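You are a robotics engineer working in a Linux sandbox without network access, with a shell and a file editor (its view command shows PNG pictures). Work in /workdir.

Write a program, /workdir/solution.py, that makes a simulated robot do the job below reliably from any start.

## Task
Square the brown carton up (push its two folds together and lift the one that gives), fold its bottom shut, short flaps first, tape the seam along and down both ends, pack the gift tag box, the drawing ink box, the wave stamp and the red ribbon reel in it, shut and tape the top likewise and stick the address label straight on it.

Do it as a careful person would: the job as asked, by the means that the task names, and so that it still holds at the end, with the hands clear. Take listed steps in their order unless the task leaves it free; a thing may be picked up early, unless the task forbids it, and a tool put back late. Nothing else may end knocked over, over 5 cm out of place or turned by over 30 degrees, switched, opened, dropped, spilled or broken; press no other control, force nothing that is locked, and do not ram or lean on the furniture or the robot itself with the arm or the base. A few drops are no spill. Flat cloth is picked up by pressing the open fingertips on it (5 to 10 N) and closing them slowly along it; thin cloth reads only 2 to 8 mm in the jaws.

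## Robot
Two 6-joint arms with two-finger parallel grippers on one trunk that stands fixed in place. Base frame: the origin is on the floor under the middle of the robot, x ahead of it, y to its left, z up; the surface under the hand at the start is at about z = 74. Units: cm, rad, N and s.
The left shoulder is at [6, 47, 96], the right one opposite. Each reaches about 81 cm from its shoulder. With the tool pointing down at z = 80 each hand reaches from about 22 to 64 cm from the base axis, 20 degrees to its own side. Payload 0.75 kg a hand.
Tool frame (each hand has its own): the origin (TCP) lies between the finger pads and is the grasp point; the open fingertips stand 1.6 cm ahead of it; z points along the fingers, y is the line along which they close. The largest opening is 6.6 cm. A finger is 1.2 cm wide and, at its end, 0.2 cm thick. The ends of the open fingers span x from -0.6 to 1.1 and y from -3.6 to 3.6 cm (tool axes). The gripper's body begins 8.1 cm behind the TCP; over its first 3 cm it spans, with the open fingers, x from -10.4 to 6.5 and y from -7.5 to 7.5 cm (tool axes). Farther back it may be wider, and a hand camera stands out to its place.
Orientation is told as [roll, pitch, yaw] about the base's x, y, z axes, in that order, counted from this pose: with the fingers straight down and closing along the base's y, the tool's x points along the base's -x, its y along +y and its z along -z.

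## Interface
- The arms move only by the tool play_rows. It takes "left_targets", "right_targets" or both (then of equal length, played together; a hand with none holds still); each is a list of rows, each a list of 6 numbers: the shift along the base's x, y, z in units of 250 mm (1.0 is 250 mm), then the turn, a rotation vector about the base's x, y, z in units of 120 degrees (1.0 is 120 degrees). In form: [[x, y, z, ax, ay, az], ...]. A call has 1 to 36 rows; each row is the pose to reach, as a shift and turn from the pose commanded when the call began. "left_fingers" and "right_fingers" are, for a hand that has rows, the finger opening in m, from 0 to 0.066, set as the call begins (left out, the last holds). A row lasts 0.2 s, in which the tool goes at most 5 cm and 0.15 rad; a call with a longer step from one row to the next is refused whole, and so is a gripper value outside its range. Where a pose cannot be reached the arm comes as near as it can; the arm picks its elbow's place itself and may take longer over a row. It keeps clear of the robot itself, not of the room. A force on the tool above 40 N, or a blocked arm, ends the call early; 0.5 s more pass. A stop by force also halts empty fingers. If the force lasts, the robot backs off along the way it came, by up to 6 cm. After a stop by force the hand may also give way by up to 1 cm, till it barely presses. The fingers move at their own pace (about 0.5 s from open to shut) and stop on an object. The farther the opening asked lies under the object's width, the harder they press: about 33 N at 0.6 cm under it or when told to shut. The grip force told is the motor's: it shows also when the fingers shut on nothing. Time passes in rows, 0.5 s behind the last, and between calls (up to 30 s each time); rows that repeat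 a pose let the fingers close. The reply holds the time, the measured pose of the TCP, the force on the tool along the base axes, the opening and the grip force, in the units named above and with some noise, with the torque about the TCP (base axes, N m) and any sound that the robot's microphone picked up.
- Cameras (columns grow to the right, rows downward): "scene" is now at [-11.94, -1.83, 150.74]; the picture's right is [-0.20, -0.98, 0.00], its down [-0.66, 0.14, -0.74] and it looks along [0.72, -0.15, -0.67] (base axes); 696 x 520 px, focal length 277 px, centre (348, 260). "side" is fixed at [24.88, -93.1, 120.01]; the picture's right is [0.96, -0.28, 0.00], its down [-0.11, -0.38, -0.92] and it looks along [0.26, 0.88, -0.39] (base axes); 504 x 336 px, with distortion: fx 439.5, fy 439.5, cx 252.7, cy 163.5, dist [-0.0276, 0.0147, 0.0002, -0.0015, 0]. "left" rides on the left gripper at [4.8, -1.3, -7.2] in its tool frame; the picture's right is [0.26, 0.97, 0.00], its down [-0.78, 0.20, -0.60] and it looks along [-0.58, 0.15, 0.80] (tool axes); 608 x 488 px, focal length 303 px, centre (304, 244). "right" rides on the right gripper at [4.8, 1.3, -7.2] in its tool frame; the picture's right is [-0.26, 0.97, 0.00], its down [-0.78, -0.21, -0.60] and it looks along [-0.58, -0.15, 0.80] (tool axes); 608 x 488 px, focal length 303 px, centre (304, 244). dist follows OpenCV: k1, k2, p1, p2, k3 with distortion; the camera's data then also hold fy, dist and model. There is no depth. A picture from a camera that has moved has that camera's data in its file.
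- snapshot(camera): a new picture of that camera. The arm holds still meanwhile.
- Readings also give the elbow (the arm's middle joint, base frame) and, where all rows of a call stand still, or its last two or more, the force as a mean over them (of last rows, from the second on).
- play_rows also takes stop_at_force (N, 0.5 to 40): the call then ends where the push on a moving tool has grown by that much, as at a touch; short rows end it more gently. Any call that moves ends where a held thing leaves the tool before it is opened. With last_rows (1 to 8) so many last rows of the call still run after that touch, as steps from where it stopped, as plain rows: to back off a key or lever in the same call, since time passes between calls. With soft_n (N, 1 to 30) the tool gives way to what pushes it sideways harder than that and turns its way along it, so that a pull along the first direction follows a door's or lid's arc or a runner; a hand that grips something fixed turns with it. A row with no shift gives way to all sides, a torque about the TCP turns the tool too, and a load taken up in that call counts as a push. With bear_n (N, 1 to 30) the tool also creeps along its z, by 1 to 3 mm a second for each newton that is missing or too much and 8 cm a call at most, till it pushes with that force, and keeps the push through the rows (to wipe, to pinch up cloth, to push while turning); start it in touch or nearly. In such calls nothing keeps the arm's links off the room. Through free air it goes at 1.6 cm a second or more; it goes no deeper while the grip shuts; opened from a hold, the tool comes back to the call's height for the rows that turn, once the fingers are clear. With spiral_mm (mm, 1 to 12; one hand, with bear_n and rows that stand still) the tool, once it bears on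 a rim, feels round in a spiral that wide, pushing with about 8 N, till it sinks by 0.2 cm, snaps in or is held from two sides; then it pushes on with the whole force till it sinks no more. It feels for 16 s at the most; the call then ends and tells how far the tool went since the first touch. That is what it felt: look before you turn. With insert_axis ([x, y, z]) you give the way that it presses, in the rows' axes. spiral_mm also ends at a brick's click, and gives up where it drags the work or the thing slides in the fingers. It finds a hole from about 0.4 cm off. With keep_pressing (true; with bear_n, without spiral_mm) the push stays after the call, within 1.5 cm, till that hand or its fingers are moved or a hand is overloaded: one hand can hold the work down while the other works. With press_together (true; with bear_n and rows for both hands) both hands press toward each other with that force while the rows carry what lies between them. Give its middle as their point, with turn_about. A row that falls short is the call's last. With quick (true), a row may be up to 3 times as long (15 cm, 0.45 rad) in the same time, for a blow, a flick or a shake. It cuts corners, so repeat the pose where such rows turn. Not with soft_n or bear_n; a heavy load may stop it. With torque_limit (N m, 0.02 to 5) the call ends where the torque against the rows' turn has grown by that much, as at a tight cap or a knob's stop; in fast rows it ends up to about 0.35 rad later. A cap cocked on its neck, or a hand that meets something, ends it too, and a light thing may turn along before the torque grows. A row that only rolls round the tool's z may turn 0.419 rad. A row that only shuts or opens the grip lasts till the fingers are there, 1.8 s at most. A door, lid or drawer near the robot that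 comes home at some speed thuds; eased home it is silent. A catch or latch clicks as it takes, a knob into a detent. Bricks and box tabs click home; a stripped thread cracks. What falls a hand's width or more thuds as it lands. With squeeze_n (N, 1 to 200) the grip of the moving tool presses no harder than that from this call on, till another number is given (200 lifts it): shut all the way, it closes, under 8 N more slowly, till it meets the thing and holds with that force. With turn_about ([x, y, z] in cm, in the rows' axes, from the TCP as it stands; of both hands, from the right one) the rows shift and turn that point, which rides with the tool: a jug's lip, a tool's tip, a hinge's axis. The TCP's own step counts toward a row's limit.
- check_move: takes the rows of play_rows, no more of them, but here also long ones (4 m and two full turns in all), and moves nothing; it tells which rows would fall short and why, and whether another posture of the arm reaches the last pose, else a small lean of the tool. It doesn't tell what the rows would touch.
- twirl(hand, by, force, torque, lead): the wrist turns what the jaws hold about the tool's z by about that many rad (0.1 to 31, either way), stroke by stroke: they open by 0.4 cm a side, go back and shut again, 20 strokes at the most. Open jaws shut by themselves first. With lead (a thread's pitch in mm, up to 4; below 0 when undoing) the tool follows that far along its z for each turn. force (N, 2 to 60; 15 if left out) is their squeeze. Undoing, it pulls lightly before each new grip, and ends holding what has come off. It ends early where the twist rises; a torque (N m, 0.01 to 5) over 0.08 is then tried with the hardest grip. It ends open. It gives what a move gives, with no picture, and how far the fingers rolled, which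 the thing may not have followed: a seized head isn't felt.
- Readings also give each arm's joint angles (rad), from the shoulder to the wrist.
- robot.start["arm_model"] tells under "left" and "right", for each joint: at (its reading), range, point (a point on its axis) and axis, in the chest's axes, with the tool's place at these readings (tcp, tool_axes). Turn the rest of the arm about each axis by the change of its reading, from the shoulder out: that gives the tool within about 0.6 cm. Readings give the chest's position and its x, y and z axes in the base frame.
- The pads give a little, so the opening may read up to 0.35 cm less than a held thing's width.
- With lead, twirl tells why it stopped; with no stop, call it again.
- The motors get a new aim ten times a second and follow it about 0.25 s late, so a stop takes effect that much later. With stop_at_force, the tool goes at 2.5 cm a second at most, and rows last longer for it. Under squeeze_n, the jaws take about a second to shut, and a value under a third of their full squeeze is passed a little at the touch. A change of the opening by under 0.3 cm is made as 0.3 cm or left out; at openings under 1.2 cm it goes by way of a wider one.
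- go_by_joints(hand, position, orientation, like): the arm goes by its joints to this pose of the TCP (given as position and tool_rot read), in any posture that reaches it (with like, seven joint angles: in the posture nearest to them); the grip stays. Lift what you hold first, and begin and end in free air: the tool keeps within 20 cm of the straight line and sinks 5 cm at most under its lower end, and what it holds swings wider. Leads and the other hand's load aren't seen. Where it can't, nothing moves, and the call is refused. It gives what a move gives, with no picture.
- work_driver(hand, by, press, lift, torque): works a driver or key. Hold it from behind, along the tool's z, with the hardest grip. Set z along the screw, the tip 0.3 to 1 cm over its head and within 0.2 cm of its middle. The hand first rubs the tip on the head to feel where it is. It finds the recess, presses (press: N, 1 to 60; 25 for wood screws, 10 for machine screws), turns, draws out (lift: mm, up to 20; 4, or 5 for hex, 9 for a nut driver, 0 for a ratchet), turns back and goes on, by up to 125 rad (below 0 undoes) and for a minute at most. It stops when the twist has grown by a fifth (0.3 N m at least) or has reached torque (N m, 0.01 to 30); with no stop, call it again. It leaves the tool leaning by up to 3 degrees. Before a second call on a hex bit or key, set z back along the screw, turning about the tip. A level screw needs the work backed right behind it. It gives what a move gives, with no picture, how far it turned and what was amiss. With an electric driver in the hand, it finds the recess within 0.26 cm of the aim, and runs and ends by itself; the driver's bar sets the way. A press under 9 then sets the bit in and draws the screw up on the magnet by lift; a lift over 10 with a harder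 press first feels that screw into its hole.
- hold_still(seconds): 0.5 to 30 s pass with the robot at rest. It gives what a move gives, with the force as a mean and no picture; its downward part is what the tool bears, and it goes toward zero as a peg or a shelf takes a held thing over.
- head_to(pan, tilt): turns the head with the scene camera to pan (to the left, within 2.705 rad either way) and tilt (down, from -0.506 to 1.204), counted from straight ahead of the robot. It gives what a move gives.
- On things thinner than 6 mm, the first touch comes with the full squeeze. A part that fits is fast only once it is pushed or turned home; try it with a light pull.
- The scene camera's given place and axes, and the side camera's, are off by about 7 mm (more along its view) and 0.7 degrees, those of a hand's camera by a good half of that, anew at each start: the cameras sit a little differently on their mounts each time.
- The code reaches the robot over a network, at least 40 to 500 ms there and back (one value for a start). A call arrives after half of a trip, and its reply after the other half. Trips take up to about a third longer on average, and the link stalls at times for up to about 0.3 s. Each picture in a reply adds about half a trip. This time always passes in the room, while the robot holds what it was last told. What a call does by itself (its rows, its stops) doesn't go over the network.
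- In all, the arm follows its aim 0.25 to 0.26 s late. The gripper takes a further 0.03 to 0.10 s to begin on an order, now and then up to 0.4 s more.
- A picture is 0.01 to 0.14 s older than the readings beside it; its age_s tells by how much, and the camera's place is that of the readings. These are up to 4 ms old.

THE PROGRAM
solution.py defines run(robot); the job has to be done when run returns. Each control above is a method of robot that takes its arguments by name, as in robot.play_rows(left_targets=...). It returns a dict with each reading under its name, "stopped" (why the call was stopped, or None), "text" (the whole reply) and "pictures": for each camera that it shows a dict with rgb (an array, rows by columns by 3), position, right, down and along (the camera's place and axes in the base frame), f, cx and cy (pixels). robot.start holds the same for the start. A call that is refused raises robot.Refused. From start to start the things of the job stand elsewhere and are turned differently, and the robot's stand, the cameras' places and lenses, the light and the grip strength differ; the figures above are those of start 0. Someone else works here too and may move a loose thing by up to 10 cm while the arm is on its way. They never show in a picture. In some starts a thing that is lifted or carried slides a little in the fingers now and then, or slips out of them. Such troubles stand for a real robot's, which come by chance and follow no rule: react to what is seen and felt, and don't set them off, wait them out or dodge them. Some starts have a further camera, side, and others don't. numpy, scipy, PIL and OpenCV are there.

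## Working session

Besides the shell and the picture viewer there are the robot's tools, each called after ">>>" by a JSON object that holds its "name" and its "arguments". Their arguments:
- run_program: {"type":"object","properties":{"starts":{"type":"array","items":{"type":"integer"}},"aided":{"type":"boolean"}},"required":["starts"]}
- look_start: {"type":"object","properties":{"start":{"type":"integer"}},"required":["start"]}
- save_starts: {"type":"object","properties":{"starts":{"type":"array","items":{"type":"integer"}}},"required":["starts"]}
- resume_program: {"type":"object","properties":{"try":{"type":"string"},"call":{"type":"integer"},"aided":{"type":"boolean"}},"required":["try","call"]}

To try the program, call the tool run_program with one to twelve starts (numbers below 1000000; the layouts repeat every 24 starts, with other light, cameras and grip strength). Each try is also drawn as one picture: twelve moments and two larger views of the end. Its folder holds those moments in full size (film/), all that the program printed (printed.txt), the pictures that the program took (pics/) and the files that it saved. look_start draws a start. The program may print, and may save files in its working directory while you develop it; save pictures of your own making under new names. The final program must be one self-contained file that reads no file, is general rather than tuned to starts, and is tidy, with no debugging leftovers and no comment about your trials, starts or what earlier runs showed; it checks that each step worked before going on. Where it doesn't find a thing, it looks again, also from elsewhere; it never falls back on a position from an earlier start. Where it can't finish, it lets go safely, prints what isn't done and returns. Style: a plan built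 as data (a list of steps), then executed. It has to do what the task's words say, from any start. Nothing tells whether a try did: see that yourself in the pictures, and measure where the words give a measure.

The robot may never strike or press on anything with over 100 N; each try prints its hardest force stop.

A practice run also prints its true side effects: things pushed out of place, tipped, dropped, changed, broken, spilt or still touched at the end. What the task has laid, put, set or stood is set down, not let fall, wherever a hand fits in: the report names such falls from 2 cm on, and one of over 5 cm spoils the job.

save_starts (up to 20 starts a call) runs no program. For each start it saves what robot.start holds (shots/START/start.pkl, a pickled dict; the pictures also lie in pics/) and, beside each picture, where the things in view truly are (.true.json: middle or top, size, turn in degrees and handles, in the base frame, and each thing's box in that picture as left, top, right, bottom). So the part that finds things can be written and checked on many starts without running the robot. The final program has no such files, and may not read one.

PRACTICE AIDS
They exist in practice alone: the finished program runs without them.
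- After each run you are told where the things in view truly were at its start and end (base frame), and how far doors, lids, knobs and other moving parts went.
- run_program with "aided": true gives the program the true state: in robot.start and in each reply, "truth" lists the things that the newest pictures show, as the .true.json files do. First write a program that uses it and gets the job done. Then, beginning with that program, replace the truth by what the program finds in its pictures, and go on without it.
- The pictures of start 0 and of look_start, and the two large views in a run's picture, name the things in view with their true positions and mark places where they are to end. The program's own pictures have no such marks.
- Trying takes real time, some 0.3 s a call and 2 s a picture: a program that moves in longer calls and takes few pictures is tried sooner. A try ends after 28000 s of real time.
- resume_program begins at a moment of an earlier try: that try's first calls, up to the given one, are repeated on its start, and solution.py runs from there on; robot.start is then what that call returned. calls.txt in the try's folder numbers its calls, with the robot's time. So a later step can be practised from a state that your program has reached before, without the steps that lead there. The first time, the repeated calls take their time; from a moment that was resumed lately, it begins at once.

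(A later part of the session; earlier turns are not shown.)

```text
truly, at the start (base frame, cm): gift tag box middle [40.4, 6.3, 75.5], turned -38.0 degrees; brown carton inside top [43.7, -10.2, 81.3], turned -90.0 degrees; drawing ink box middle [42.8, 21.5, 76.7], turned 21.0 degrees; wave stamp middle [56.0, 10.3, 75.3], turned 41.0 degrees; red ribbon reel middle [55.8, 19.6, 75.2], turned -54.0 degrees; address label middle [66.8, 16.1, 81.5], turned -77.0 degrees; brown carton left bottom flap middle [39.9, -7.2, 74.8], turned to 0.0 degrees (shut 90.0, open 0.0); brown carton front bottom flap middle [39.5, -10.2, 74.2], turned to 0.0 degrees (shut 90.0, open 0.0); brown carton back bottom flap middle [39.6, -24.2, 75.1], turned to 0.0 degrees (shut 90.0, open 0.0); brown carton left wall middle [48.1, -7.2, 74.8], turned to 2.0 degrees (shut 90.0, open 0.0); brown carton right bottom flap middle [40.0, -27.2, 74.4], turned to -0.0 degrees (shut 90.0, open 0.0); brown carton back wall middle [48.2, -24.2, 75.1], turned to 178.0 degrees (shut 90.0, open 0.0); brown carton right wall middle [48.2, -27.2, 74.4], turned to 2.0 degrees (shut 90.0, open 0.0); brown carton left top flap middle [56.3, -7.1, 74.8], turned to 0.0 degrees (shut 90.0, open 0.0); brown carton front top flap middle [56.7, -10.1, 74.2], turned to 0.0 degrees (shut 90.0, open 0.0); brown carton back top flap middle [56.8, -24.1, 75.1], turned to 0.0 degrees (shut 90.0, open 0.0)
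truly, at the end (base frame, cm): brown carton middle [46.6, -9.6, 79.2], turned -28.0 degrees; gift tag box middle [38.0, -13.7, 76.2], turned 61.0 degrees; brown carton inside top [43.2, -15.9, 74.8], turned -28.0 degrees; drawing ink box middle [45.4, -12.2, 77.1], turned 60.0 degrees; wave stamp middle [46.7, -20.1, 76.1], turned 61.0 degrees; red ribbon reel middle [41.7, -18.8, 75.5], turned 67.0 degrees; address label middle [44.8, -14.1, 84.6], turned -118.0 degrees; brown carton back wall middle [40.1, -22.4, 79.2], turned to 91.5 degrees (shut 90.0, open 0.0); brown carton back top flap middle [41.8, -19.3, 84.3], turned to 89.9 degrees (shut 90.0, open 0.0); blue tape gun middle [59.2, -45.6, 76.9], turned 15.0 degrees; brown carton right top flap middle [49.2, -19.2, 83.9], turned to 90.0 degrees (shut 90.0, open 0.0); brown carton right wall middle [52.3, -20.9, 79.2], turned to 88.5 degrees (shut 90.0, open 0.0); brown carton left top flap middle [37.6, -12.8, 83.9], turned to 90.0 degrees (shut 90.0, open 0.0); brown carton back bottom flap middle [41.8, -19.3, 74.2], turned to 90.0 degrees (shut 90.0, open 0.0); brown carton front top flap middle [44.9, -12.8, 84.3], turned to 90.3 degrees (shut 90.0, open 0.0)
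truly, parts that move: brown carton left bottom flap turns from 90 (shut) to 0 (open) degrees: 0 at the start, 0 to 150.7 on the way, 89.7 at the end; brown carton front bottom flap turns from 90 (shut) to 0 (open) degrees: 0 at the start, 0 to 90.4 on the way, 90 at the end; brown carton back bottom flap turns from 90 (shut) to 0 (open) degrees: 0 at the start, -1.4 to 90.5 on the way, 90 at the end; brown carton left wall turns from 90 (shut) to 0 (open) degrees: 2 at the start, 2 to 135 on the way, 88.5 at the end; brown carton right bottom flap turns from 90 (shut) to 0 (open) degrees: -0 at the start, -0 to 154.6 on the way, 89.7 at the end; brown carton back wall turns from 90 (shut) to 0 (open) degrees: 178 at the start, 45 to 178 on the way, 91.5 at the end; brown carton right wall turns from 90 (shut) to 0 (open) degrees: 2 at the start, 2 to 135 on the way, 88.5 at the end; brown carton left top flap turns from 90 (shut) to 0 (open) degrees: 0 at the start, 0 to 147.7 on the way, 90 at the end
All steps are done.

start 1028: the program ran to its end; ended at 2012 s after 1197 calls; force stops 0; side effects: none; picture: runs/098_start1028/film.png
truly, at the start (base frame, cm): brown carton middle [48.0, -14.0, 74.2], turned -90.0 degrees; gift tag box middle [36.9, 6.4, 75.5], turned 142.0 degrees; brown carton inside top [43.5, -14.0, 81.3], turned -90.0 degrees; drawing ink box middle [35.1, 18.0, 76.7], turned 12.0 degrees; wave stamp middle [48.2, 10.2, 75.3], turned -4.0 degrees; red ribbon reel middle [52.6, 19.2, 75.2], turned -22.0 degrees; address label middle [60.5, 9.0, 81.5], turned -90.0 degrees; brown carton left bottom flap middle [39.8, -11.0, 74.8], turned to 0.0 degrees (shut 90.0, open 0.0); brown carton front bottom flap middle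 [39.4, -14.0, 74.2], turned to 0.0 degrees (shut 90.0, open 0.0); brown carton back bottom flap middle [39.4, -28.0, 75.1], turned to 0.0 degrees (shut 90.0, open 0.0); brown carton left wall middle [48.0, -11.0, 74.8], turned to 2.0 degrees (shut 90.0, open 0.0); brown carton back wall middle [48.0, -28.0, 75.1], turned to 178.0 degrees (shut 90.0, open 0.0); brown carton left top flap middle [56.2, -11.0, 74.8], turned to 0.0 degrees (shut 90.0, open 0.0); brown carton front top flap middle [56.6, -14.0, 74.2], turned to 0.0 degrees (shut 90.0, open 0.0); label feeder middle [63.1, 9.0, 77.7], turned -90.0 degrees; brown carton back top flap middle [56.6, -28.0, 75.1], turned to 0.0 degrees (shut 90.0, open 0.0)
truly, at the end (base frame, cm): brown carton middle [46.0, -10.0, 79.2], turned -29.0 degrees; gift tag box middle [35.6, -13.9, 76.2], turned -118.0 degrees; brown carton inside top [42.5, -16.3, 74.8], turned -29.0 degrees; drawing ink box middle [44.3, -12.9, 77.1], turned -29.0 degrees; wave stamp middle [46.7, -21.3, 76.1], turned 57.0 degrees; red ribbon reel middle [40.9, -18.7, 75.5], turned 104.0 degrees; address label middle [44.4, -14.1, 84.5], turned -119.0 degrees; blue tape gun middle [51.9, -49.5, 76.9], turned 10.0 degrees; brown carton back wall middle [39.0, -22.6, 79.2], turned to 90.1 degrees (shut 90.0, open 0.0); brown carton back top flap middle [40.7, -19.5, 84.3], turned to 89.9 degrees (shut 90.0, open 0.0); brown carton right top flap middle [48.3, -19.5, 83.9], turned to 90.4 degrees (shut 90.0, open 0.0); brown carton right wall middle [51.4, -21.3, 79.2], turned to 89.9 degrees (shut 90.0, open 0.0); brown carton left top flap middle [36.7, -13.1, 83.9], turned to 90.0 degrees (shut 90.0, open 0.0); brown carton back bottom flap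 middle [40.7, -19.5, 74.2], turned to 90.0 degrees (shut 90.0, open 0.0)
truly, parts that move: brown carton left bottom flap turns from 90 (shut) to 0 (open) degrees: 0 at the start, 0 to 148.8 on the way, 89.7 at the end; brown carton front bottom flap turns from 90 (shut) to 0 (open) degrees: 0 at the start, -1.4 to 90.4 on the way, 90 at the end; brown carton back bottom flap turns from 90 (shut) to 0 (open) degrees: 0 at the start, -1.4 to 90.6 on the way, 90 at the end; brown carton left wall turns from 90 (shut) to 0 (open) degrees: 2 at the start, 2 to 135 on the way, 89.9 at the end; brown carton back wall turns from 90 (shut) to 0 (open) degrees: 178 at the start, 45 to 178 on the way, 90.1 at the end; brown carton left top flap turns from 90 (shut) to 0 (open) degrees: 0 at the start, 0 to 150.1 on the way, 90 at the end; brown carton front top flap turns from 90 (shut) to 0 (open) degrees: 0 at the start, -63 to 90.4 on the way, 90.3 at the end; brown carton back top flap turns from 90 (shut) to 0 (open) degrees: 0 at the start, -72.4 to 90.4 on the way, 89.9 at the end
All steps are done.

start 1029: the program ran to its end; ended at 1467 s after 1031 calls; force stops 0; side effects: none; picture: runs/098_start1029/film.png
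truly, at the start (base frame, cm): brown carton middle [49.3, -13.0, 74.2], turned -101.0 degrees; gift tag box middle [43.5, 6.8, 75.5], turned -126.0 degrees; brown carton inside top [44.9, -12.2, 81.3], turned -101.0 degrees; drawing ink box middle [39.6, 22.3, 76.7], turned 111.0 degrees; wave stamp middle [56.7, 4.8, 75.3], turned 0.0 degrees; red ribbon reel middle [57.0, 13.8, 75.2], turned -105.0 degrees; address label middle [69.1, 14.2, 81.5], turned -86.0 degrees; brown carton back bottom flap middle [38.1, -25.1, 75.1], turned to 0.0 degrees (shut 90.0, open 0.0); brown carton front bottom flap middle [40.8, -11.4, 74.2], turned to 0.0 degrees (shut 90.0, open 0.0); brown carton left bottom flap middle [41.8, -8.5, 74.8], turned to 0.0 degrees (shut 90.0, open 0.0); brown carton back wall middle [46.6, -26.8, 75.1], turned to 178.0 degrees (shut 90.0, open 0.0); brown carton left wall middle [49.9, -10.1, 74.8], turned to 2.0 degrees (shut 90.0, open 0.0); label feeder middle [71.7, 14.4, 77.7], turned -86.0 degrees; brown carton back top flap middle [55.1, -28.4, 75.1], turned to 0.0 degrees (shut 90.0, open 0.0); brown carton left top flap middle [57.9, -11.6, 74.8], turned to 0.0 degrees (shut 90.0, open 0.0); brown carton front top flap middle [57.8, -14.7, 74.2], turned to 0.0 degrees (shut 90.0, open 0.0)
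truly, at the end (base frame, cm): brown carton middle [47.2, -9.8, 79.2], turned -30.0 degrees; gift tag box middle [37.9, -13.2, 76.2], turned 61.0 degrees; brown carton inside top [43.7, -16.1, 74.8], turned -30.0 degrees; drawing ink box middle [45.8, -12.4, 77.1], turned 147.0 degrees; wave stamp middle [47.7, -20.7, 76.1], turned 58.0 degrees; red ribbon reel middle [42.1, -18.6, 75.5], turned 60.0 degrees; address label middle [45.5, -14.2, 84.5], turned -119.0 degrees; blue tape gun middle [56.6, -45.7, 76.9], turned 25.0 degrees; brown carton back wall middle [40.4, -22.5, 79.2], turned to 91.6 degrees (shut 90.0, open 0.0); brown carton back top flap middle [42.2, -19.4, 84.3], turned to 89.9 degrees (shut 90.0, open 0.0); brown carton right top flap middle [49.5, -19.5, 83.9], turned to 90.0 degrees (shut 90.0, open 0.0); brown carton right wall middle [52.7, -21.2, 79.2], turned to 88.4 degrees (shut 90.0, open 0.0); brown carton left top flap middle [38.1, -12.8, 83.9], turned to 90.0 degrees (shut 90.0, open 0.0); brown carton back bottom flap middle [42.2, -19.4, 74.2], turned to 90.0 degrees (shut 90.0, open 0.0); brown carton front top flap middle [45.4, -12.9, 84.3], turned to 90.3 degrees (shut 90.0, open 0.0)
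truly, parts that move: brown carton back bottom flap turns from 90 (shut) to 0 (open) degrees: 0 at the start, -1.4 to 90.4 on the way, 90 at the end; brown carton front bottom flap turns from 90 (shut) to 0 (open) degrees: 0 at the start, 0 to 90.4 on the way, 90 at the end; brown carton left bottom flap turns from 90 (shut) to 0 (open) degrees: 0 at the start, 0 to 154.6 on the way, 89.7 at the end; brown carton back wall turns from 90 (shut) to 0 (open) degrees: 178 at the start, 45 to 178 on the way, 91.6 at the end; brown carton left wall turns from 90 (shut) to 0 (open) degrees: 2 at the start, 2 to 135 on the way, 88.4 at the end; brown carton back top flap turns from 90 (shut) to 0 (open) degrees: 0 at the start, -63.1 to 90.4 on the way, 89.9 at the end; brown carton left top flap turns from 90 (shut) to 0 (open) degrees: 0 at the start, 0 to 150 on the way, 90 at the end; brown carton front top flap turns from 90 (shut) to 0 (open) degrees: 0 at the start, -69 to 90.4 on the way, 90.3 at the end
All steps are done.

start 1030: the program ran to its end; ended at 1603 s after 991 calls; force stops 0; side effects: none; picture: runs/098_start1030/film.png
truly, at the start (base frame, cm): brown carton middle [45.8, -15.4, 74.2], turned -58.0 degrees; gift tag box middle [44.1, 6.7, 75.5], turned -88.0 degrees; brown carton inside top [42.0, -17.7, 81.3], turned -58.0 degrees; drawing ink box middle [34.7, 8.4, 76.7], turned -77.0 degrees; wave stamp middle [65.3, -12.0, 75.3], turned 44.0 degrees; red ribbon reel middle [39.2, 16.8, 75.2], turned 168.0 degrees; address label middle [61.2, 11.7, 81.5], turned -116.0 degrees; brown carton back bottom flap middle [45.8, -31.8, 75.1], turned to 0.0 degrees (shut 90.0, open 0.0); brown carton right bottom flap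 middle [47.7, -34.2, 74.4], turned to -0.0 degrees (shut 90.0, open 0.0); brown carton back wall middle [53.1, -27.3, 75.1], turned to 178.0 degrees (shut 90.0, open 0.0); brown carton right wall middle [54.7, -29.9, 74.4], turned to 2.0 degrees (shut 90.0, open 0.0); brown carton front bottom flap middle [38.5, -19.9, 74.2], turned to 0.0 degrees (shut 90.0, open 0.0); brown carton left bottom flap middle [37.2, -17.1, 74.8], turned to 0.0 degrees (shut 90.0, open 0.0); brown carton left wall middle [44.2, -12.8, 74.8], turned to 2.0 degrees (shut 90.0, open 0.0); brown carton back top flap middle [60.5, -22.8, 75.1], turned to 0.0 degrees (shut 90.0, open 0.0); brown carton right top flap middle [61.7, -25.6, 74.4], turned to -0.0 degrees (shut 90.0, open 0.0)
truly, at the end (base frame, cm): brown carton middle [45.8, -9.3, 79.2], turned -30.0 degrees; gift tag box middle [36.3, -12.4, 76.2], turned 59.0 degrees; brown carton inside top [42.2, -15.5, 74.8], turned -30.0 degrees; drawing ink box middle [44.4, -12.6, 77.1], turned -121.0 degrees; wave stamp middle [46.3, -20.8, 76.1], turned -120.0 degrees; red ribbon reel middle [40.8, -18.2, 75.5], turned -41.0 degrees; address label middle [44.1, -14.1, 84.5], turned -120.0 degrees; blue tape gun middle [52.7, -53.2, 76.9], turned 4.0 degrees; brown carton back wall middle [39.2, -22.1, 79.2], turned to 92.3 degrees (shut 90.0, open 0.0); brown carton back top flap middle [40.9, -19.0, 84.3], turned to 90.0 degrees (shut 90.0, open 0.0); brown carton right top flap middle [48.2, -19.1, 83.9], turned to 89.9 degrees (shut 90.0, open 0.0); brown carton right wall middle [51.3, -20.7, 79.2], turned to 87.7 degrees (shut 90.0, open 0.0); brown carton left top flap middle [36.8, -12.3, 83.9], turned to 89.9 degrees (shut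 90.0, open 0.0); brown carton back bottom flap middle [40.9, -19.0, 74.2], turned to 90.0 degrees (shut 90.0, open 0.0); brown carton left wall middle [33.6, -10.7, 79.2], turned to 87.7 degrees (shut 90.0, open 0.0); brown carton front top flap middle [44.0, -12.4, 84.3], turned to 90.3 degrees (shut 90.0, open 0.0)
truly, parts that move: brown carton back bottom flap turns from 90 (shut) to 0 (open) degrees: 0 at the start, -1.4 to 90.4 on the way, 90 at the end; brown carton right bottom flap turns from 90 (shut) to 0 (open) degrees: -0 at the start, -0 to 153.9 on the way, 89.7 at the end; brown carton back wall turns from 90 (shut) to 0 (open) degrees: 178 at the start, 45 to 178 on the way, 92.3 at the end; brown carton right wall turns from 90 (shut) to 0 (open) degrees: 2 at the start, 2 to 135 on the way, 87.7 at the end; brown carton front bottom flap turns from 90 (shut) to 0 (open) degrees: 0 at the start, -0.1 to 90.4 on the way, 90 at the end; brown carton left bottom flap turns from 90 (shut) to 0 (open) degrees: 0 at the start, 0 to 155.8 on the way, 89.7 at the end; brown carton left wall turns from 90 (shut) to 0 (open) degrees: 2 at the start, 2 to 135 on the way, 87.7 at the end; brown carton back top flap turns from 90 (shut) to 0 (open) degrees: 0 at the start, -70.9 to 90.4 on the way, 90 at the end
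All steps are done.

start 1031: the program ran to its end; ended at 1753 s after 1016 calls; force stops 0; side effects: none; picture: runs/098_start1031/film.png
truly, at the start (base frame, cm): gift tag box middle [40.8, 2.7, 75.5], turned 89.0 degrees; brown carton inside top [48.5, -14.0, 81.3], turned -90.0 degrees; drawing ink box middle [50.7, 15.3, 76.7], turned 165.0 degrees; wave stamp middle [55.1, 1.5, 75.3], turned -175.0 degrees; red ribbon reel middle [53.6, 8.3, 75.2], turned 169.0 degrees; address label middle [65.5, 9.0, 81.5], turned -90.0 degrees; brown carton front bottom flap middle [44.4, -14.0, 74.2], turned to 0.0 degrees (shut 90.0, open 0.0); brown carton left bottom flap middle [44.8, -11.0, 74.8], turned to 0.0 degrees (shut 90.0, open 0.0); brown carton back bottom flap middle [44.4, -28.0, 75.1], turned to 0.0 degrees (shut 90.0, open 0.0); brown carton right bottom flap middle [44.8, -31.0, 74.4], turned to -0.0 degrees (shut 90.0, open 0.0); brown carton left wall middle [53.0, -11.0, 74.8], turned to 2.0 degrees (shut 90.0, open 0.0); brown carton back wall middle [53.0, -28.0, 75.1], turned to 178.0 degrees (shut 90.0, open 0.0); brown carton right wall middle [53.0, -31.0, 74.4], turned to 2.0 degrees (shut 90.0, open 0.0); brown carton left top flap middle [61.2, -11.0, 74.8], turned to 0.0 degrees (shut 90.0, open 0.0); brown carton front top flap middle [61.6, -14.0, 74.2], turned to 0.0 degrees (shut 90.0, open 0.0); brown carton back top flap middle [61.6, -28.0, 75.1], turned to 0.0 degrees (shut 90.0, open 0.0)
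truly, at the end (base frame, cm): brown carton middle [47.2, -10.0, 79.2], turned -28.0 degrees; gift tag box middle [37.8, -14.8, 76.2], turned -118.0 degrees; brown carton inside top [43.8, -16.4, 74.8], turned -28.0 degrees; drawing ink box middle [45.9, -13.3, 77.1], turned 150.0 degrees; wave stamp middle [46.6, -21.0, 76.1], turned 60.0 degrees; red ribbon reel middle [42.2, -18.9, 75.5], turned -38.0 degrees; address label middle [45.0, -14.4, 84.6], turned -117.0 degrees; blue tape gun middle [56.4, -49.3, 76.9], turned 9.0 degrees; brown carton back wall middle [40.7, -22.9, 79.2], turned to 91.5 degrees (shut 90.0, open 0.0); brown carton back top flap middle [42.4, -19.7, 84.3], turned to 89.8 degrees (shut 90.0, open 0.0); brown carton right top flap middle [49.8, -19.6, 83.9], turned to 90.0 degrees (shut 90.0, open 0.0); brown carton left top flap middle [38.1, -13.3, 83.9], turned to 90.0 degrees (shut 90.0, open 0.0); brown carton right wall middle [52.9, -21.2, 79.2], turned to 88.5 degrees (shut 90.0, open 0.0); brown carton back bottom flap middle [42.4, -19.7, 74.2], turned to 90.0 degrees (shut 90.0, open 0.0); brown carton front top flap middle [45.5, -13.2, 84.3], turned to 90.3 degrees (shut 90.0, open 0.0)
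truly, parts that move: brown carton front bottom flap turns from 90 (shut) to 0 (open) degrees: 0 at the start, 0 to 90.8 on the way, 90 at the end; brown carton left bottom flap turns from 90 (shut) to 0 (open) degrees: 0 at the start, 0 to 153.5 on the way, 89.7 at the end; brown carton back bottom flap turns from 90 (shut) to 0 (open) degrees: 0 at the start, -1.4 to 90.4 on the way, 90 at the end; brown carton right bottom flap turns from 90 (shut) to 0 (open) degrees: -0 at the start, -0 to 154.5 on the way, 89.7 at the end; brown carton left wall turns from 90 (shut) to 0 (open) degrees: 2 at the start, 2 to 135 on the way, 88.5 at the end; brown carton back wall turns from 90 (shut) to 0 (open) degrees: 178 at the start, 45 to 178 on the way, 91.5 at the end; brown carton right wall turns from 90 (shut) to 0 (open) degrees: 2 at the start, 2 to 135 on the way, 88.5 at the end; brown carton left top flap turns from 90 (shut) to 0 (open) degrees: 0 at the start, 0 to 150.1 on the way, 90 at the end
All steps are done.

start 1032: the program ran to its end; ended at 1561 s after 1055 calls; force stops 0; side effects: none; picture: runs/098_start1032/film.png
truly, at the start (base frame, cm): brown carton middle [45.8, -16.4, 74.2], turned -102.0 degrees; gift tag box middle [37.2, 4.9, 75.5], turned -83.0 degrees; brown carton inside top [41.5, -15.5, 81.3], turned -102.0 degrees; drawing ink box middle [35.5, 14.3, 76.7], turned -104.0 degrees; wave stamp middle [50.5, 0.3, 75.3], turned -180.0 degrees; red ribbon reel middle [46.4, 13.0, 75.2], turned 10.0 degrees; address label middle [63.5, 6.5, 81.5], turned -89.0 degrees; brown carton back bottom flap middle [34.5, -28.3, 75.1], turned to 0.0 degrees (shut 90.0, open 0.0); brown carton front bottom flap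 middle [37.4, -14.6, 74.2], turned to 0.0 degrees (shut 90.0, open 0.0); brown carton left bottom flap middle [38.4, -11.8, 74.8], turned to 0.0 degrees (shut 90.0, open 0.0); brown carton back wall middle [43.0, -30.1, 75.1], turned to 178.0 degrees (shut 90.0, open 0.0); brown carton right bottom flap middle [34.3, -31.4, 74.4], turned to -0.0 degrees (shut 90.0, open 0.0); brown carton left wall middle [46.4, -13.5, 74.8], turned to 2.0 degrees (shut 90.0, open 0.0); brown carton back top flap middle [51.4, -31.9, 75.1], turned to 0.0 degrees (shut 90.0, open 0.0); brown carton left top flap middle [54.5, -15.1, 74.8], turned to 0.0 degrees (shut 90.0, open 0.0); brown carton front top flap middle [54.3, -18.2, 74.2], turned to 0.0 degrees (shut 90.0, open 0.0)
truly, at the end (base frame, cm): brown carton middle [46.4, -10.2, 79.2], turned -29.0 degrees; gift tag box middle [36.5, -14.2, 76.2], turned 59.0 degrees; brown carton inside top [42.9, -16.4, 74.8], turned -29.0 degrees; drawing ink box middle [44.9, -12.7, 77.1], turned -120.0 degrees; wave stamp middle [46.7, -21.3, 76.1], turned 60.0 degrees; red ribbon reel middle [41.5, -18.7, 75.5], turned -166.0 degrees; address label middle [44.8, -14.4, 84.6], turned -120.0 degrees; blue tape gun middle [55.8, -51.9, 76.9], turned 7.0 degrees; brown carton back wall middle [39.8, -22.9, 79.2], turned to 92.1 degrees (shut 90.0, open 0.0); brown carton back top flap middle [41.6, -19.8, 84.3], turned to 89.8 degrees (shut 90.0, open 0.0); brown carton right top flap middle [48.8, -19.9, 83.9], turned to 90.0 degrees (shut 90.0, open 0.0); brown carton right wall middle [52.0, -21.5, 79.2], turned to 87.9 degrees (shut 90.0, open 0.0); brown carton left top flap middle [37.4, -13.2, 83.9], turned to 90.0 degrees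 (shut 90.0, open 0.0); brown carton back bottom flap middle [41.6, -19.8, 74.2], turned to 90.0 degrees (shut 90.0, open 0.0); brown carton front top flap middle [44.7, -13.3, 84.3], turned to 90.3 degrees (shut 90.0, open 0.0)
truly, parts that move: brown carton back bottom flap turns from 90 (shut) to 0 (open) degrees: 0 at the start, -1.4 to 90.4 on the way, 90 at the end; brown carton front bottom flap turns from 90 (shut) to 0 (open) degrees: 0 at the start, -1.5 to 90.4 on the way, 90 at the end; brown carton left bottom flap turns from 90 (shut) to 0 (open) degrees: 0 at the start, 0 to 153 on the way, 89.7 at the end; brown carton back wall turns from 90 (shut) to 0 (open) degrees: 178 at the start, 45 to 178 on the way, 92.1 at the end; brown carton right bottom flap turns from 90 (shut) to 0 (open) degrees: -0 at the start, -0 to 156.3 on the way, 89.7 at the end; brown carton left wall turns from 90 (shut) to 0 (open) degrees: 2 at the start, 2 to 135 on the way, 87.9 at the end; brown carton back top flap turns from 90 (shut) to 0 (open) degrees: 0 at the start, -66 to 90.4 on the way, 89.8 at the end; brown carton left top flap turns from 90 (shut) to 0 (open) degrees: 0 at the start, 0 to 149.7 on the way, 90 at the end
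Trouble in "move the near goods aside": stopped in row 1 (right hand): the held thing left the tool; the commanded pose is now the measured one
Trouble in "square the carton up": it found no way there; nothing moved
Trouble in "pack the wave stamp": stopped in row 4 (right hand): the held thing left the tool; the commanded pose is now the measured one
All steps are done.

start 1033: the program ran to its end; ended at 220 s after 155 calls; force stops 0; side effects: none; picture: runs/098_start1033/film.png
truly, at the start (base frame, cm): brown carton middle [50.2, -20.8, 74.2], turned -112.0 degrees; gift tag box middle [40.3, 7.9, 75.5], turned -90.0 degrees; brown carton inside top [46.1, -19.2, 81.3], turned -112.0 degrees; drawing ink box middle [45.8, -5.1, 76.7], turned -5.0 degrees; wave stamp middle [62.5, -5.3, 75.3], turned -18.0 degrees; red ribbon reel middle [49.1, 6.2, 75.2], turned 113.0 degrees; address label middle [62.4, 7.8, 81.5], turned -85.0 degrees; brown carton back wall middle [45.1, -33.9, 75.1], turned to 178.0 degrees (shut 90.0, open 0.0); brown carton back top flap middle [53.1, -37.0, 75.1], turned to 0.0 degrees (shut 90.0, open 0.0); brown carton back bottom flap middle [37.1, -30.7, 75.1], turned to 0.0 degrees (shut 90.0, open 0.0); brown carton right bottom flap middle [36.3, -33.6, 74.4], turned to -0.0 degrees (shut 90.0, open 0.0); brown carton front top flap middle [58.3, -24.0, 74.2], turned to 0.0 degrees (shut 90.0, open 0.0); brown carton left wall middle [51.3, -18.0, 74.8], turned to 2.0 degrees (shut 90.0, open 0.0); brown carton left top flap middle [59.0, -21.1, 74.8], turned to 0.0 degrees (shut 90.0, open 0.0); blue tape gun middle [55.4, -56.1, 76.9], turned 11.0 degrees; brown carton front bottom flap middle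 [42.2, -17.7, 74.2], turned to 0.0 degrees (shut 90.0, open 0.0)
truly, at the end (base frame, cm): brown carton middle [42.0, -15.7, 74.2], turned -74.0 degrees; gift tag box middle [49.1, -89.2, 75.5], turned 136.0 degrees; brown carton inside top [37.7, -16.9, 81.3], turned -74.0 degrees; drawing ink box middle [37.1, -90.2, 76.7], turned -144.0 degrees; wave stamp middle [70.1, -5.1, 75.3], turned -23.0 degrees; red ribbon reel middle [36.4, -78.1, 75.2], turned 57.0 degrees; address label middle [62.4, 7.8, 81.5], turned -85.0 degrees; blue tape gun middle [50.6, -61.4, 76.9], turned 0.0 degrees; brown carton right bottom flap middle [38.7, -34.3, 74.4], turned to 0.2 degrees (shut 90.0, open 0.0); brown carton back bottom flap middle [37.5, -31.5, 75.1], turned to 0.0 degrees (shut 90.0, open 0.0); brown carton right wall middle [46.6, -32.1, 74.4], turned to 2.0 degrees (shut 90.0, open 0.0); brown carton back wall middle [45.8, -29.2, 75.1], turned to 178.0 degrees (shut 90.0, open 0.0); brown carton back top flap middle [54.1, -26.9, 75.1], turned to 0.0 degrees (shut 90.0, open 0.0); brown carton front bottom flap middle [33.7, -18.1, 74.2], turned to 0.1 degrees (shut 90.0, open 0.0)
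truly, parts that move: brown carton back wall turns from 90 (shut) to 0 (open) degrees: 178 at the start, 178 to 178 on the way, 178 at the end; brown carton back top flap turns from 90 (shut) to 0 (open) degrees: 0 at the start, 0 to 0 on the way, 0 at the end; brown carton back bottom flap turns from 90 (shut) to 0 (open) degrees: 0 at the start, 0 to 0 on the way, 0 at the end; brown carton right bottom flap turns from 90 (shut) to 0 (open) degrees: -0 at the start, -0 to 0.2 on the way, 0.2 at the end; brown carton front top flap turns from 90 (shut) to 0 (open) degrees: 0 at the start, 0 to 0.1 on the way, 0.1 at the end; brown carton left wall turns from 90 (shut) to 0 (open) degrees: 2 at the start, 2 to 2 on the way, 2 at the end; brown carton left top flap turns from 90 (shut) to 0 (open) degrees: 0 at the start, 0 to 0 on the way, 0 at the end; brown carton front bottom flap turns from 90 (shut) to 0 (open) degrees: 0 at the start, 0 to 0.1 on the way, 0.1 at the end
Trouble in "move the other goods aside": no hand can get at the wave stamp
Trouble in "move the other goods aside": no hand can get at the wave stamp
Trouble in "move the other goods aside": no hand can get at the wave stamp
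Trouble in "move the other goods aside": no hand can get at the wave stamp
Trouble in "move the other goods aside": no hand can get at the wave stamp
Not done: move the other goods aside; square the carton up; stand it on its top flaps; fold the short bottom flaps; ease the far long bottom flap; fold the near long bottom flap; fold the far long bottom flap; tape the bottom; lay the tape gun aside; check the bottom tape; turn the carton over; spread its long flaps; pack the gift tag box; pack the drawing ink box; pack the wave stamp; pack the red ribbon reel; turn its ends to the hands; fold the short top flaps; fold the near long top flap; fold the far long top flap; tape the top; put the tape gun back; check the top tape; slide the carton away from the label feeder; take the address label; lay the label on the top; press the label down; check the label with the hands clear

start 1034: the program ran to its end; ended at 1515 s after 938 calls; force stops 0; side effects: none; picture: runs/098_start1034/film.png
truly, at the start (base frame, cm): brown carton middle [42.1, -20.0, 74.2], turned -64.0 degrees; gift tag box middle [40.9, -1.5, 75.5], turned 42.0 degrees; brown carton inside top [38.1, -22.0, 81.3], turned -64.0 degrees; drawing ink box middle [36.1, 8.6, 76.7], turned -2.0 degrees; wave stamp middle [63.5, -19.9, 75.3], turned -174.0 degrees; red ribbon reel middle [47.4, 8.0, 75.2], turned -93.0 degrees; address label middle [58.8, 2.6, 81.5], turned -83.0 degrees; brown carton back bottom flap middle [40.5, -36.4, 75.1], turned to 0.0 degrees (shut 90.0, open 0.0); brown carton back wall middle [48.3, -32.6, 75.1], turned to 178.0 degrees (shut 90.0, open 0.0); brown carton right bottom flap middle [42.2, -38.9, 74.4], turned to -0.0 degrees (shut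 90.0, open 0.0); brown carton front bottom flap middle [34.3, -23.8, 74.2], turned to 0.0 degrees (shut 90.0, open 0.0); brown carton left bottom flap middle [33.4, -20.9, 74.8], turned to 0.0 degrees (shut 90.0, open 0.0); brown carton left wall middle [40.8, -17.3, 74.8], turned to 2.0 degrees (shut 90.0, open 0.0); brown carton back top flap middle [56.0, -28.8, 75.1], turned to 0.0 degrees (shut 90.0, open 0.0); brown carton right top flap middle [57.0, -31.7, 74.4], turned to -0.0 degrees (shut 90.0, open 0.0); brown carton front top flap middle [49.9, -16.2, 74.2], turned to 0.0 degrees (shut 90.0, open 0.0)
truly, at the end (base frame, cm): brown carton middle [46.4, -10.0, 79.2], turned -30.0 degrees; gift tag box middle [36.7, -13.5, 76.2], turned -120.0 degrees; brown carton inside top [42.9, -16.2, 74.8], turned -30.0 degrees; drawing ink box middle [45.0, -12.7, 77.1], turned -32.0 degrees; wave stamp middle [46.8, -21.4, 76.1], turned 58.0 degrees; red ribbon reel middle [41.4, -18.6, 75.5], turned 132.0 degrees; address label middle [44.3, -14.6, 84.5], turned -119.0 degrees; blue tape gun middle [49.5, -51.2, 76.9], turned 5.0 degrees; brown carton back top flap middle [41.4, -19.5, 84.3], turned to 89.8 degrees (shut 90.0, open 0.0); brown carton back wall middle [39.6, -22.6, 79.2], turned to 91.5 degrees (shut 90.0, open 0.0); brown carton right top flap middle [48.7, -19.7, 83.9], turned to 90.0 degrees (shut 90.0, open 0.0); brown carton right wall middle [51.8, -21.4, 79.2], turned to 88.5 degrees (shut 90.0, open 0.0); brown carton left top flap middle [37.3, -13.0, 83.9], turned to 90.0 degrees (shut 90.0, open 0.0); brown carton back bottom flap middle [41.4, -19.5, 74.2], turned to 90.0 degrees (shut 90.0, open 0.0); brown carton front top flap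 middle [44.6, -13.1, 84.3], turned to 90.3 degrees (shut 90.0, open 0.0)
truly, parts that move: brown carton back bottom flap turns from 90 (shut) to 0 (open) degrees: 0 at the start, -1.4 to 90.4 on the way, 90 at the end; brown carton back wall turns from 90 (shut) to 0 (open) degrees: 178 at the start, 45 to 178 on the way, 91.5 at the end; brown carton right bottom flap turns from 90 (shut) to 0 (open) degrees: -0 at the start, -0 to 152.6 on the way, 89.7 at the end; brown carton front bottom flap turns from 90 (shut) to 0 (open) degrees: 0 at the start, 0 to 90.4 on the way, 90 at the end; brown carton left bottom flap turns from 90 (shut) to 0 (open) degrees: 0 at the start, 0 to 152.5 on the way, 89.7 at the end; brown carton left wall turns from 90 (shut) to 0 (open) degrees: 2 at the start, 2 to 135 on the way, 88.5 at the end; brown carton back top flap turns from 90 (shut) to 0 (open) degrees: 0 at the start, -63.3 to 90.4 on the way, 89.8 at the end; brown carton right top flap turns from 90 (shut) to 0 (open) degrees: -0 at the start, -4.8 to 155 on the way, 90 at the end
All steps are done.

start 1035: the program ran to its end; ended at 1442 s after 1050 calls; force stops 0; side effects: none; picture: runs/098_start1035/film.png
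truly, at the start (base frame, cm): brown carton middle [44.0, -13.2, 74.2], turned -66.0 degrees; gift tag box middle [34.9, 10.6, 75.5], turned -77.0 degrees; brown carton inside top [39.9, -15.0, 81.3], turned -66.0 degrees; drawing ink box middle [36.0, 21.9, 76.7], turned 27.0 degrees; wave stamp middle [53.1, 9.3, 75.3], turned -143.0 degrees; red ribbon reel middle [55.3, 19.8, 75.2], turned -104.0 degrees; address label middle [64.1, 14.3, 81.5], turned -85.0 degrees; brown carton left bottom flap middle [35.2, -13.8, 74.8], turned to 0.0 degrees (shut 90.0, open 0.0); brown carton front bottom flap middle [36.1, -16.7, 74.2], turned to 0.0 degrees (shut 90.0, open 0.0); brown carton left wall middle [42.8, -10.5, 74.8], turned to 2.0 degrees (shut 90.0, open 0.0); brown carton back bottom flap middle [41.7, -29.5, 75.1], turned to 0.0 degrees (shut 90.0, open 0.0); brown carton left top flap middle [50.3, -7.1, 74.8], turned to 0.0 degrees (shut 90.0, open 0.0); brown carton back wall middle [49.6, -26.0, 75.1], turned to 178.0 degrees (shut 90.0, open 0.0); brown carton front top flap middle [51.9, -9.7, 74.2], turned to 0.0 degrees (shut 90.0, open 0.0); brown carton right bottom flap middle [43.3, -32.1, 74.4], turned to -0.0 degrees (shut 90.0, open 0.0); brown carton right wall middle [50.8, -28.8, 74.4], turned to 2.0 degrees (shut 90.0, open 0.0)
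truly, at the end (base frame, cm): brown carton middle [47.3, -9.5, 79.2], turned -29.0 degrees; gift tag box middle [37.4, -12.9, 76.2], turned 61.0 degrees; brown carton inside top [43.7, -15.7, 74.8], turned -29.0 degrees; drawing ink box middle [45.7, -12.0, 77.1], turned -120.0 degrees; wave stamp middle [47.7, -20.3, 76.1], turned -123.0 degrees; red ribbon reel middle [42.0, -17.9, 75.5], turned 62.0 degrees; address label middle [45.6, -13.6, 84.5], turned -119.0 degrees; blue tape gun middle [54.2, -46.8, 76.9], turned 22.0 degrees; brown carton back wall middle [40.2, -22.0, 79.2], turned to 90.1 degrees (shut 90.0, open 0.0); brown carton back top flap middle [42.0, -18.9, 84.3], turned to 90.0 degrees (shut 90.0, open 0.0); brown carton right top flap middle [49.5, -19.0, 83.9], turned to 90.0 degrees (shut 90.0, open 0.0); brown carton right wall middle [52.6, -20.7, 79.2], turned to 89.9 degrees (shut 90.0, open 0.0); brown carton left top flap middle [38.0, -12.5, 83.9], turned to 90.0 degrees (shut 90.0, open 0.0); brown carton back bottom flap middle [42.0, -18.9, 74.2], turned to 90.0 degrees (shut 90.0, open 0.0); brown carton front top flap middle [45.5, -12.6, 84.3], turned to 90.3 degrees (shut 90.0, open 0.0); brown carton left wall middle [34.8, -10.8, 79.2], turned to 89.9 degrees (shut 90.0, open 0.0)
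truly, parts that move: brown carton left bottom flap turns from 90 (shut) to 0 (open) degrees: 0 at the start, 0 to 152.7 on the way, 89.7 at the end; brown carton front bottom flap turns from 90 (shut) to 0 (open) degrees: 0 at the start, 0 to 90.6 on the way, 90 at the end; brown carton left wall turns from 90 (shut) to 0 (open) degrees: 2 at the start, 2 to 135 on the way, 89.9 at the end; brown carton back bottom flap turns from 90 (shut) to 0 (open) degrees: 0 at the start, -1.4 to 90.4 on the way, 90 at the end; brown carton left top flap turns from 90 (shut) to 0 (open) degrees: 0 at the start, 0 to 149.8 on the way, 90 at the end; brown carton back wall turns from 90 (shut) to 0 (open) degrees: 178 at the start, 45 to 178 on the way, 90.1 at the end; brown carton front top flap turns from 90 (shut) to 0 (open) degrees: 0 at the start, -66 to 90.4 on the way, 90.3 at the end; brown carton right bottom flap turns from 90 (shut) to 0 (open) degrees: -0 at the start, -0 to 154.8 on the way, 89.7 at the end
All steps are done.
```

```bash
cd /workdir && cmp solution.py dev/old/final_097.py && echo same && python3 tmp/audit.py 098 && ls runs/098_start1033 && tail -40 runs/098_start1033/printed.txt
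```

```text
same
098_start1024 [588, 1006]
098_start1025 [548, 977]
098_start1026 [533, 934]
098_start1027 [589, 1015]
098_start1028 [724, 1147]
098_start1029 [568, 977]
098_start1030 [509, 931]
098_start1031 [558, 968]
098_start1032 [525, 1002]
098_start1033 []
098_start1034 [487, 890]
098_start1035 [558, 1001]
calls.txt
film
film.png
pics
printed.txt
solution.py
Trouble in "move the other goods aside": no hand can get at the wave stamp
Trouble in "move the other goods aside": no hand can get at the wave stamp
Trouble in "move the other goods aside": no hand can get at the wave stamp
Trouble in "move the other goods aside": no hand can get at the wave stamp
Trouble in "move the other goods aside": no hand can get at the wave stamp
Not done: move the other goods aside; square the carton up; stand it on its top flaps; fold the short bottom flaps; ease the far long bottom flap; fold the near long bottom flap; fold the far long bottom flap; tape the bottom; lay the tape gun aside; check the bottom tape; turn the carton over; spread its long flaps; pack the gift tag box; pack the drawing ink box; pack the wave stamp; pack the red ribbon reel; turn its ends to the hands; fold the short top flaps; fold the near long top flap; fold the far long top flap; tape the top; put the tape gun back; check the top tape; slide the carton away from the label feeder; take the address label; lay the label on the top; press the label down; check the label with the hands clear
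```

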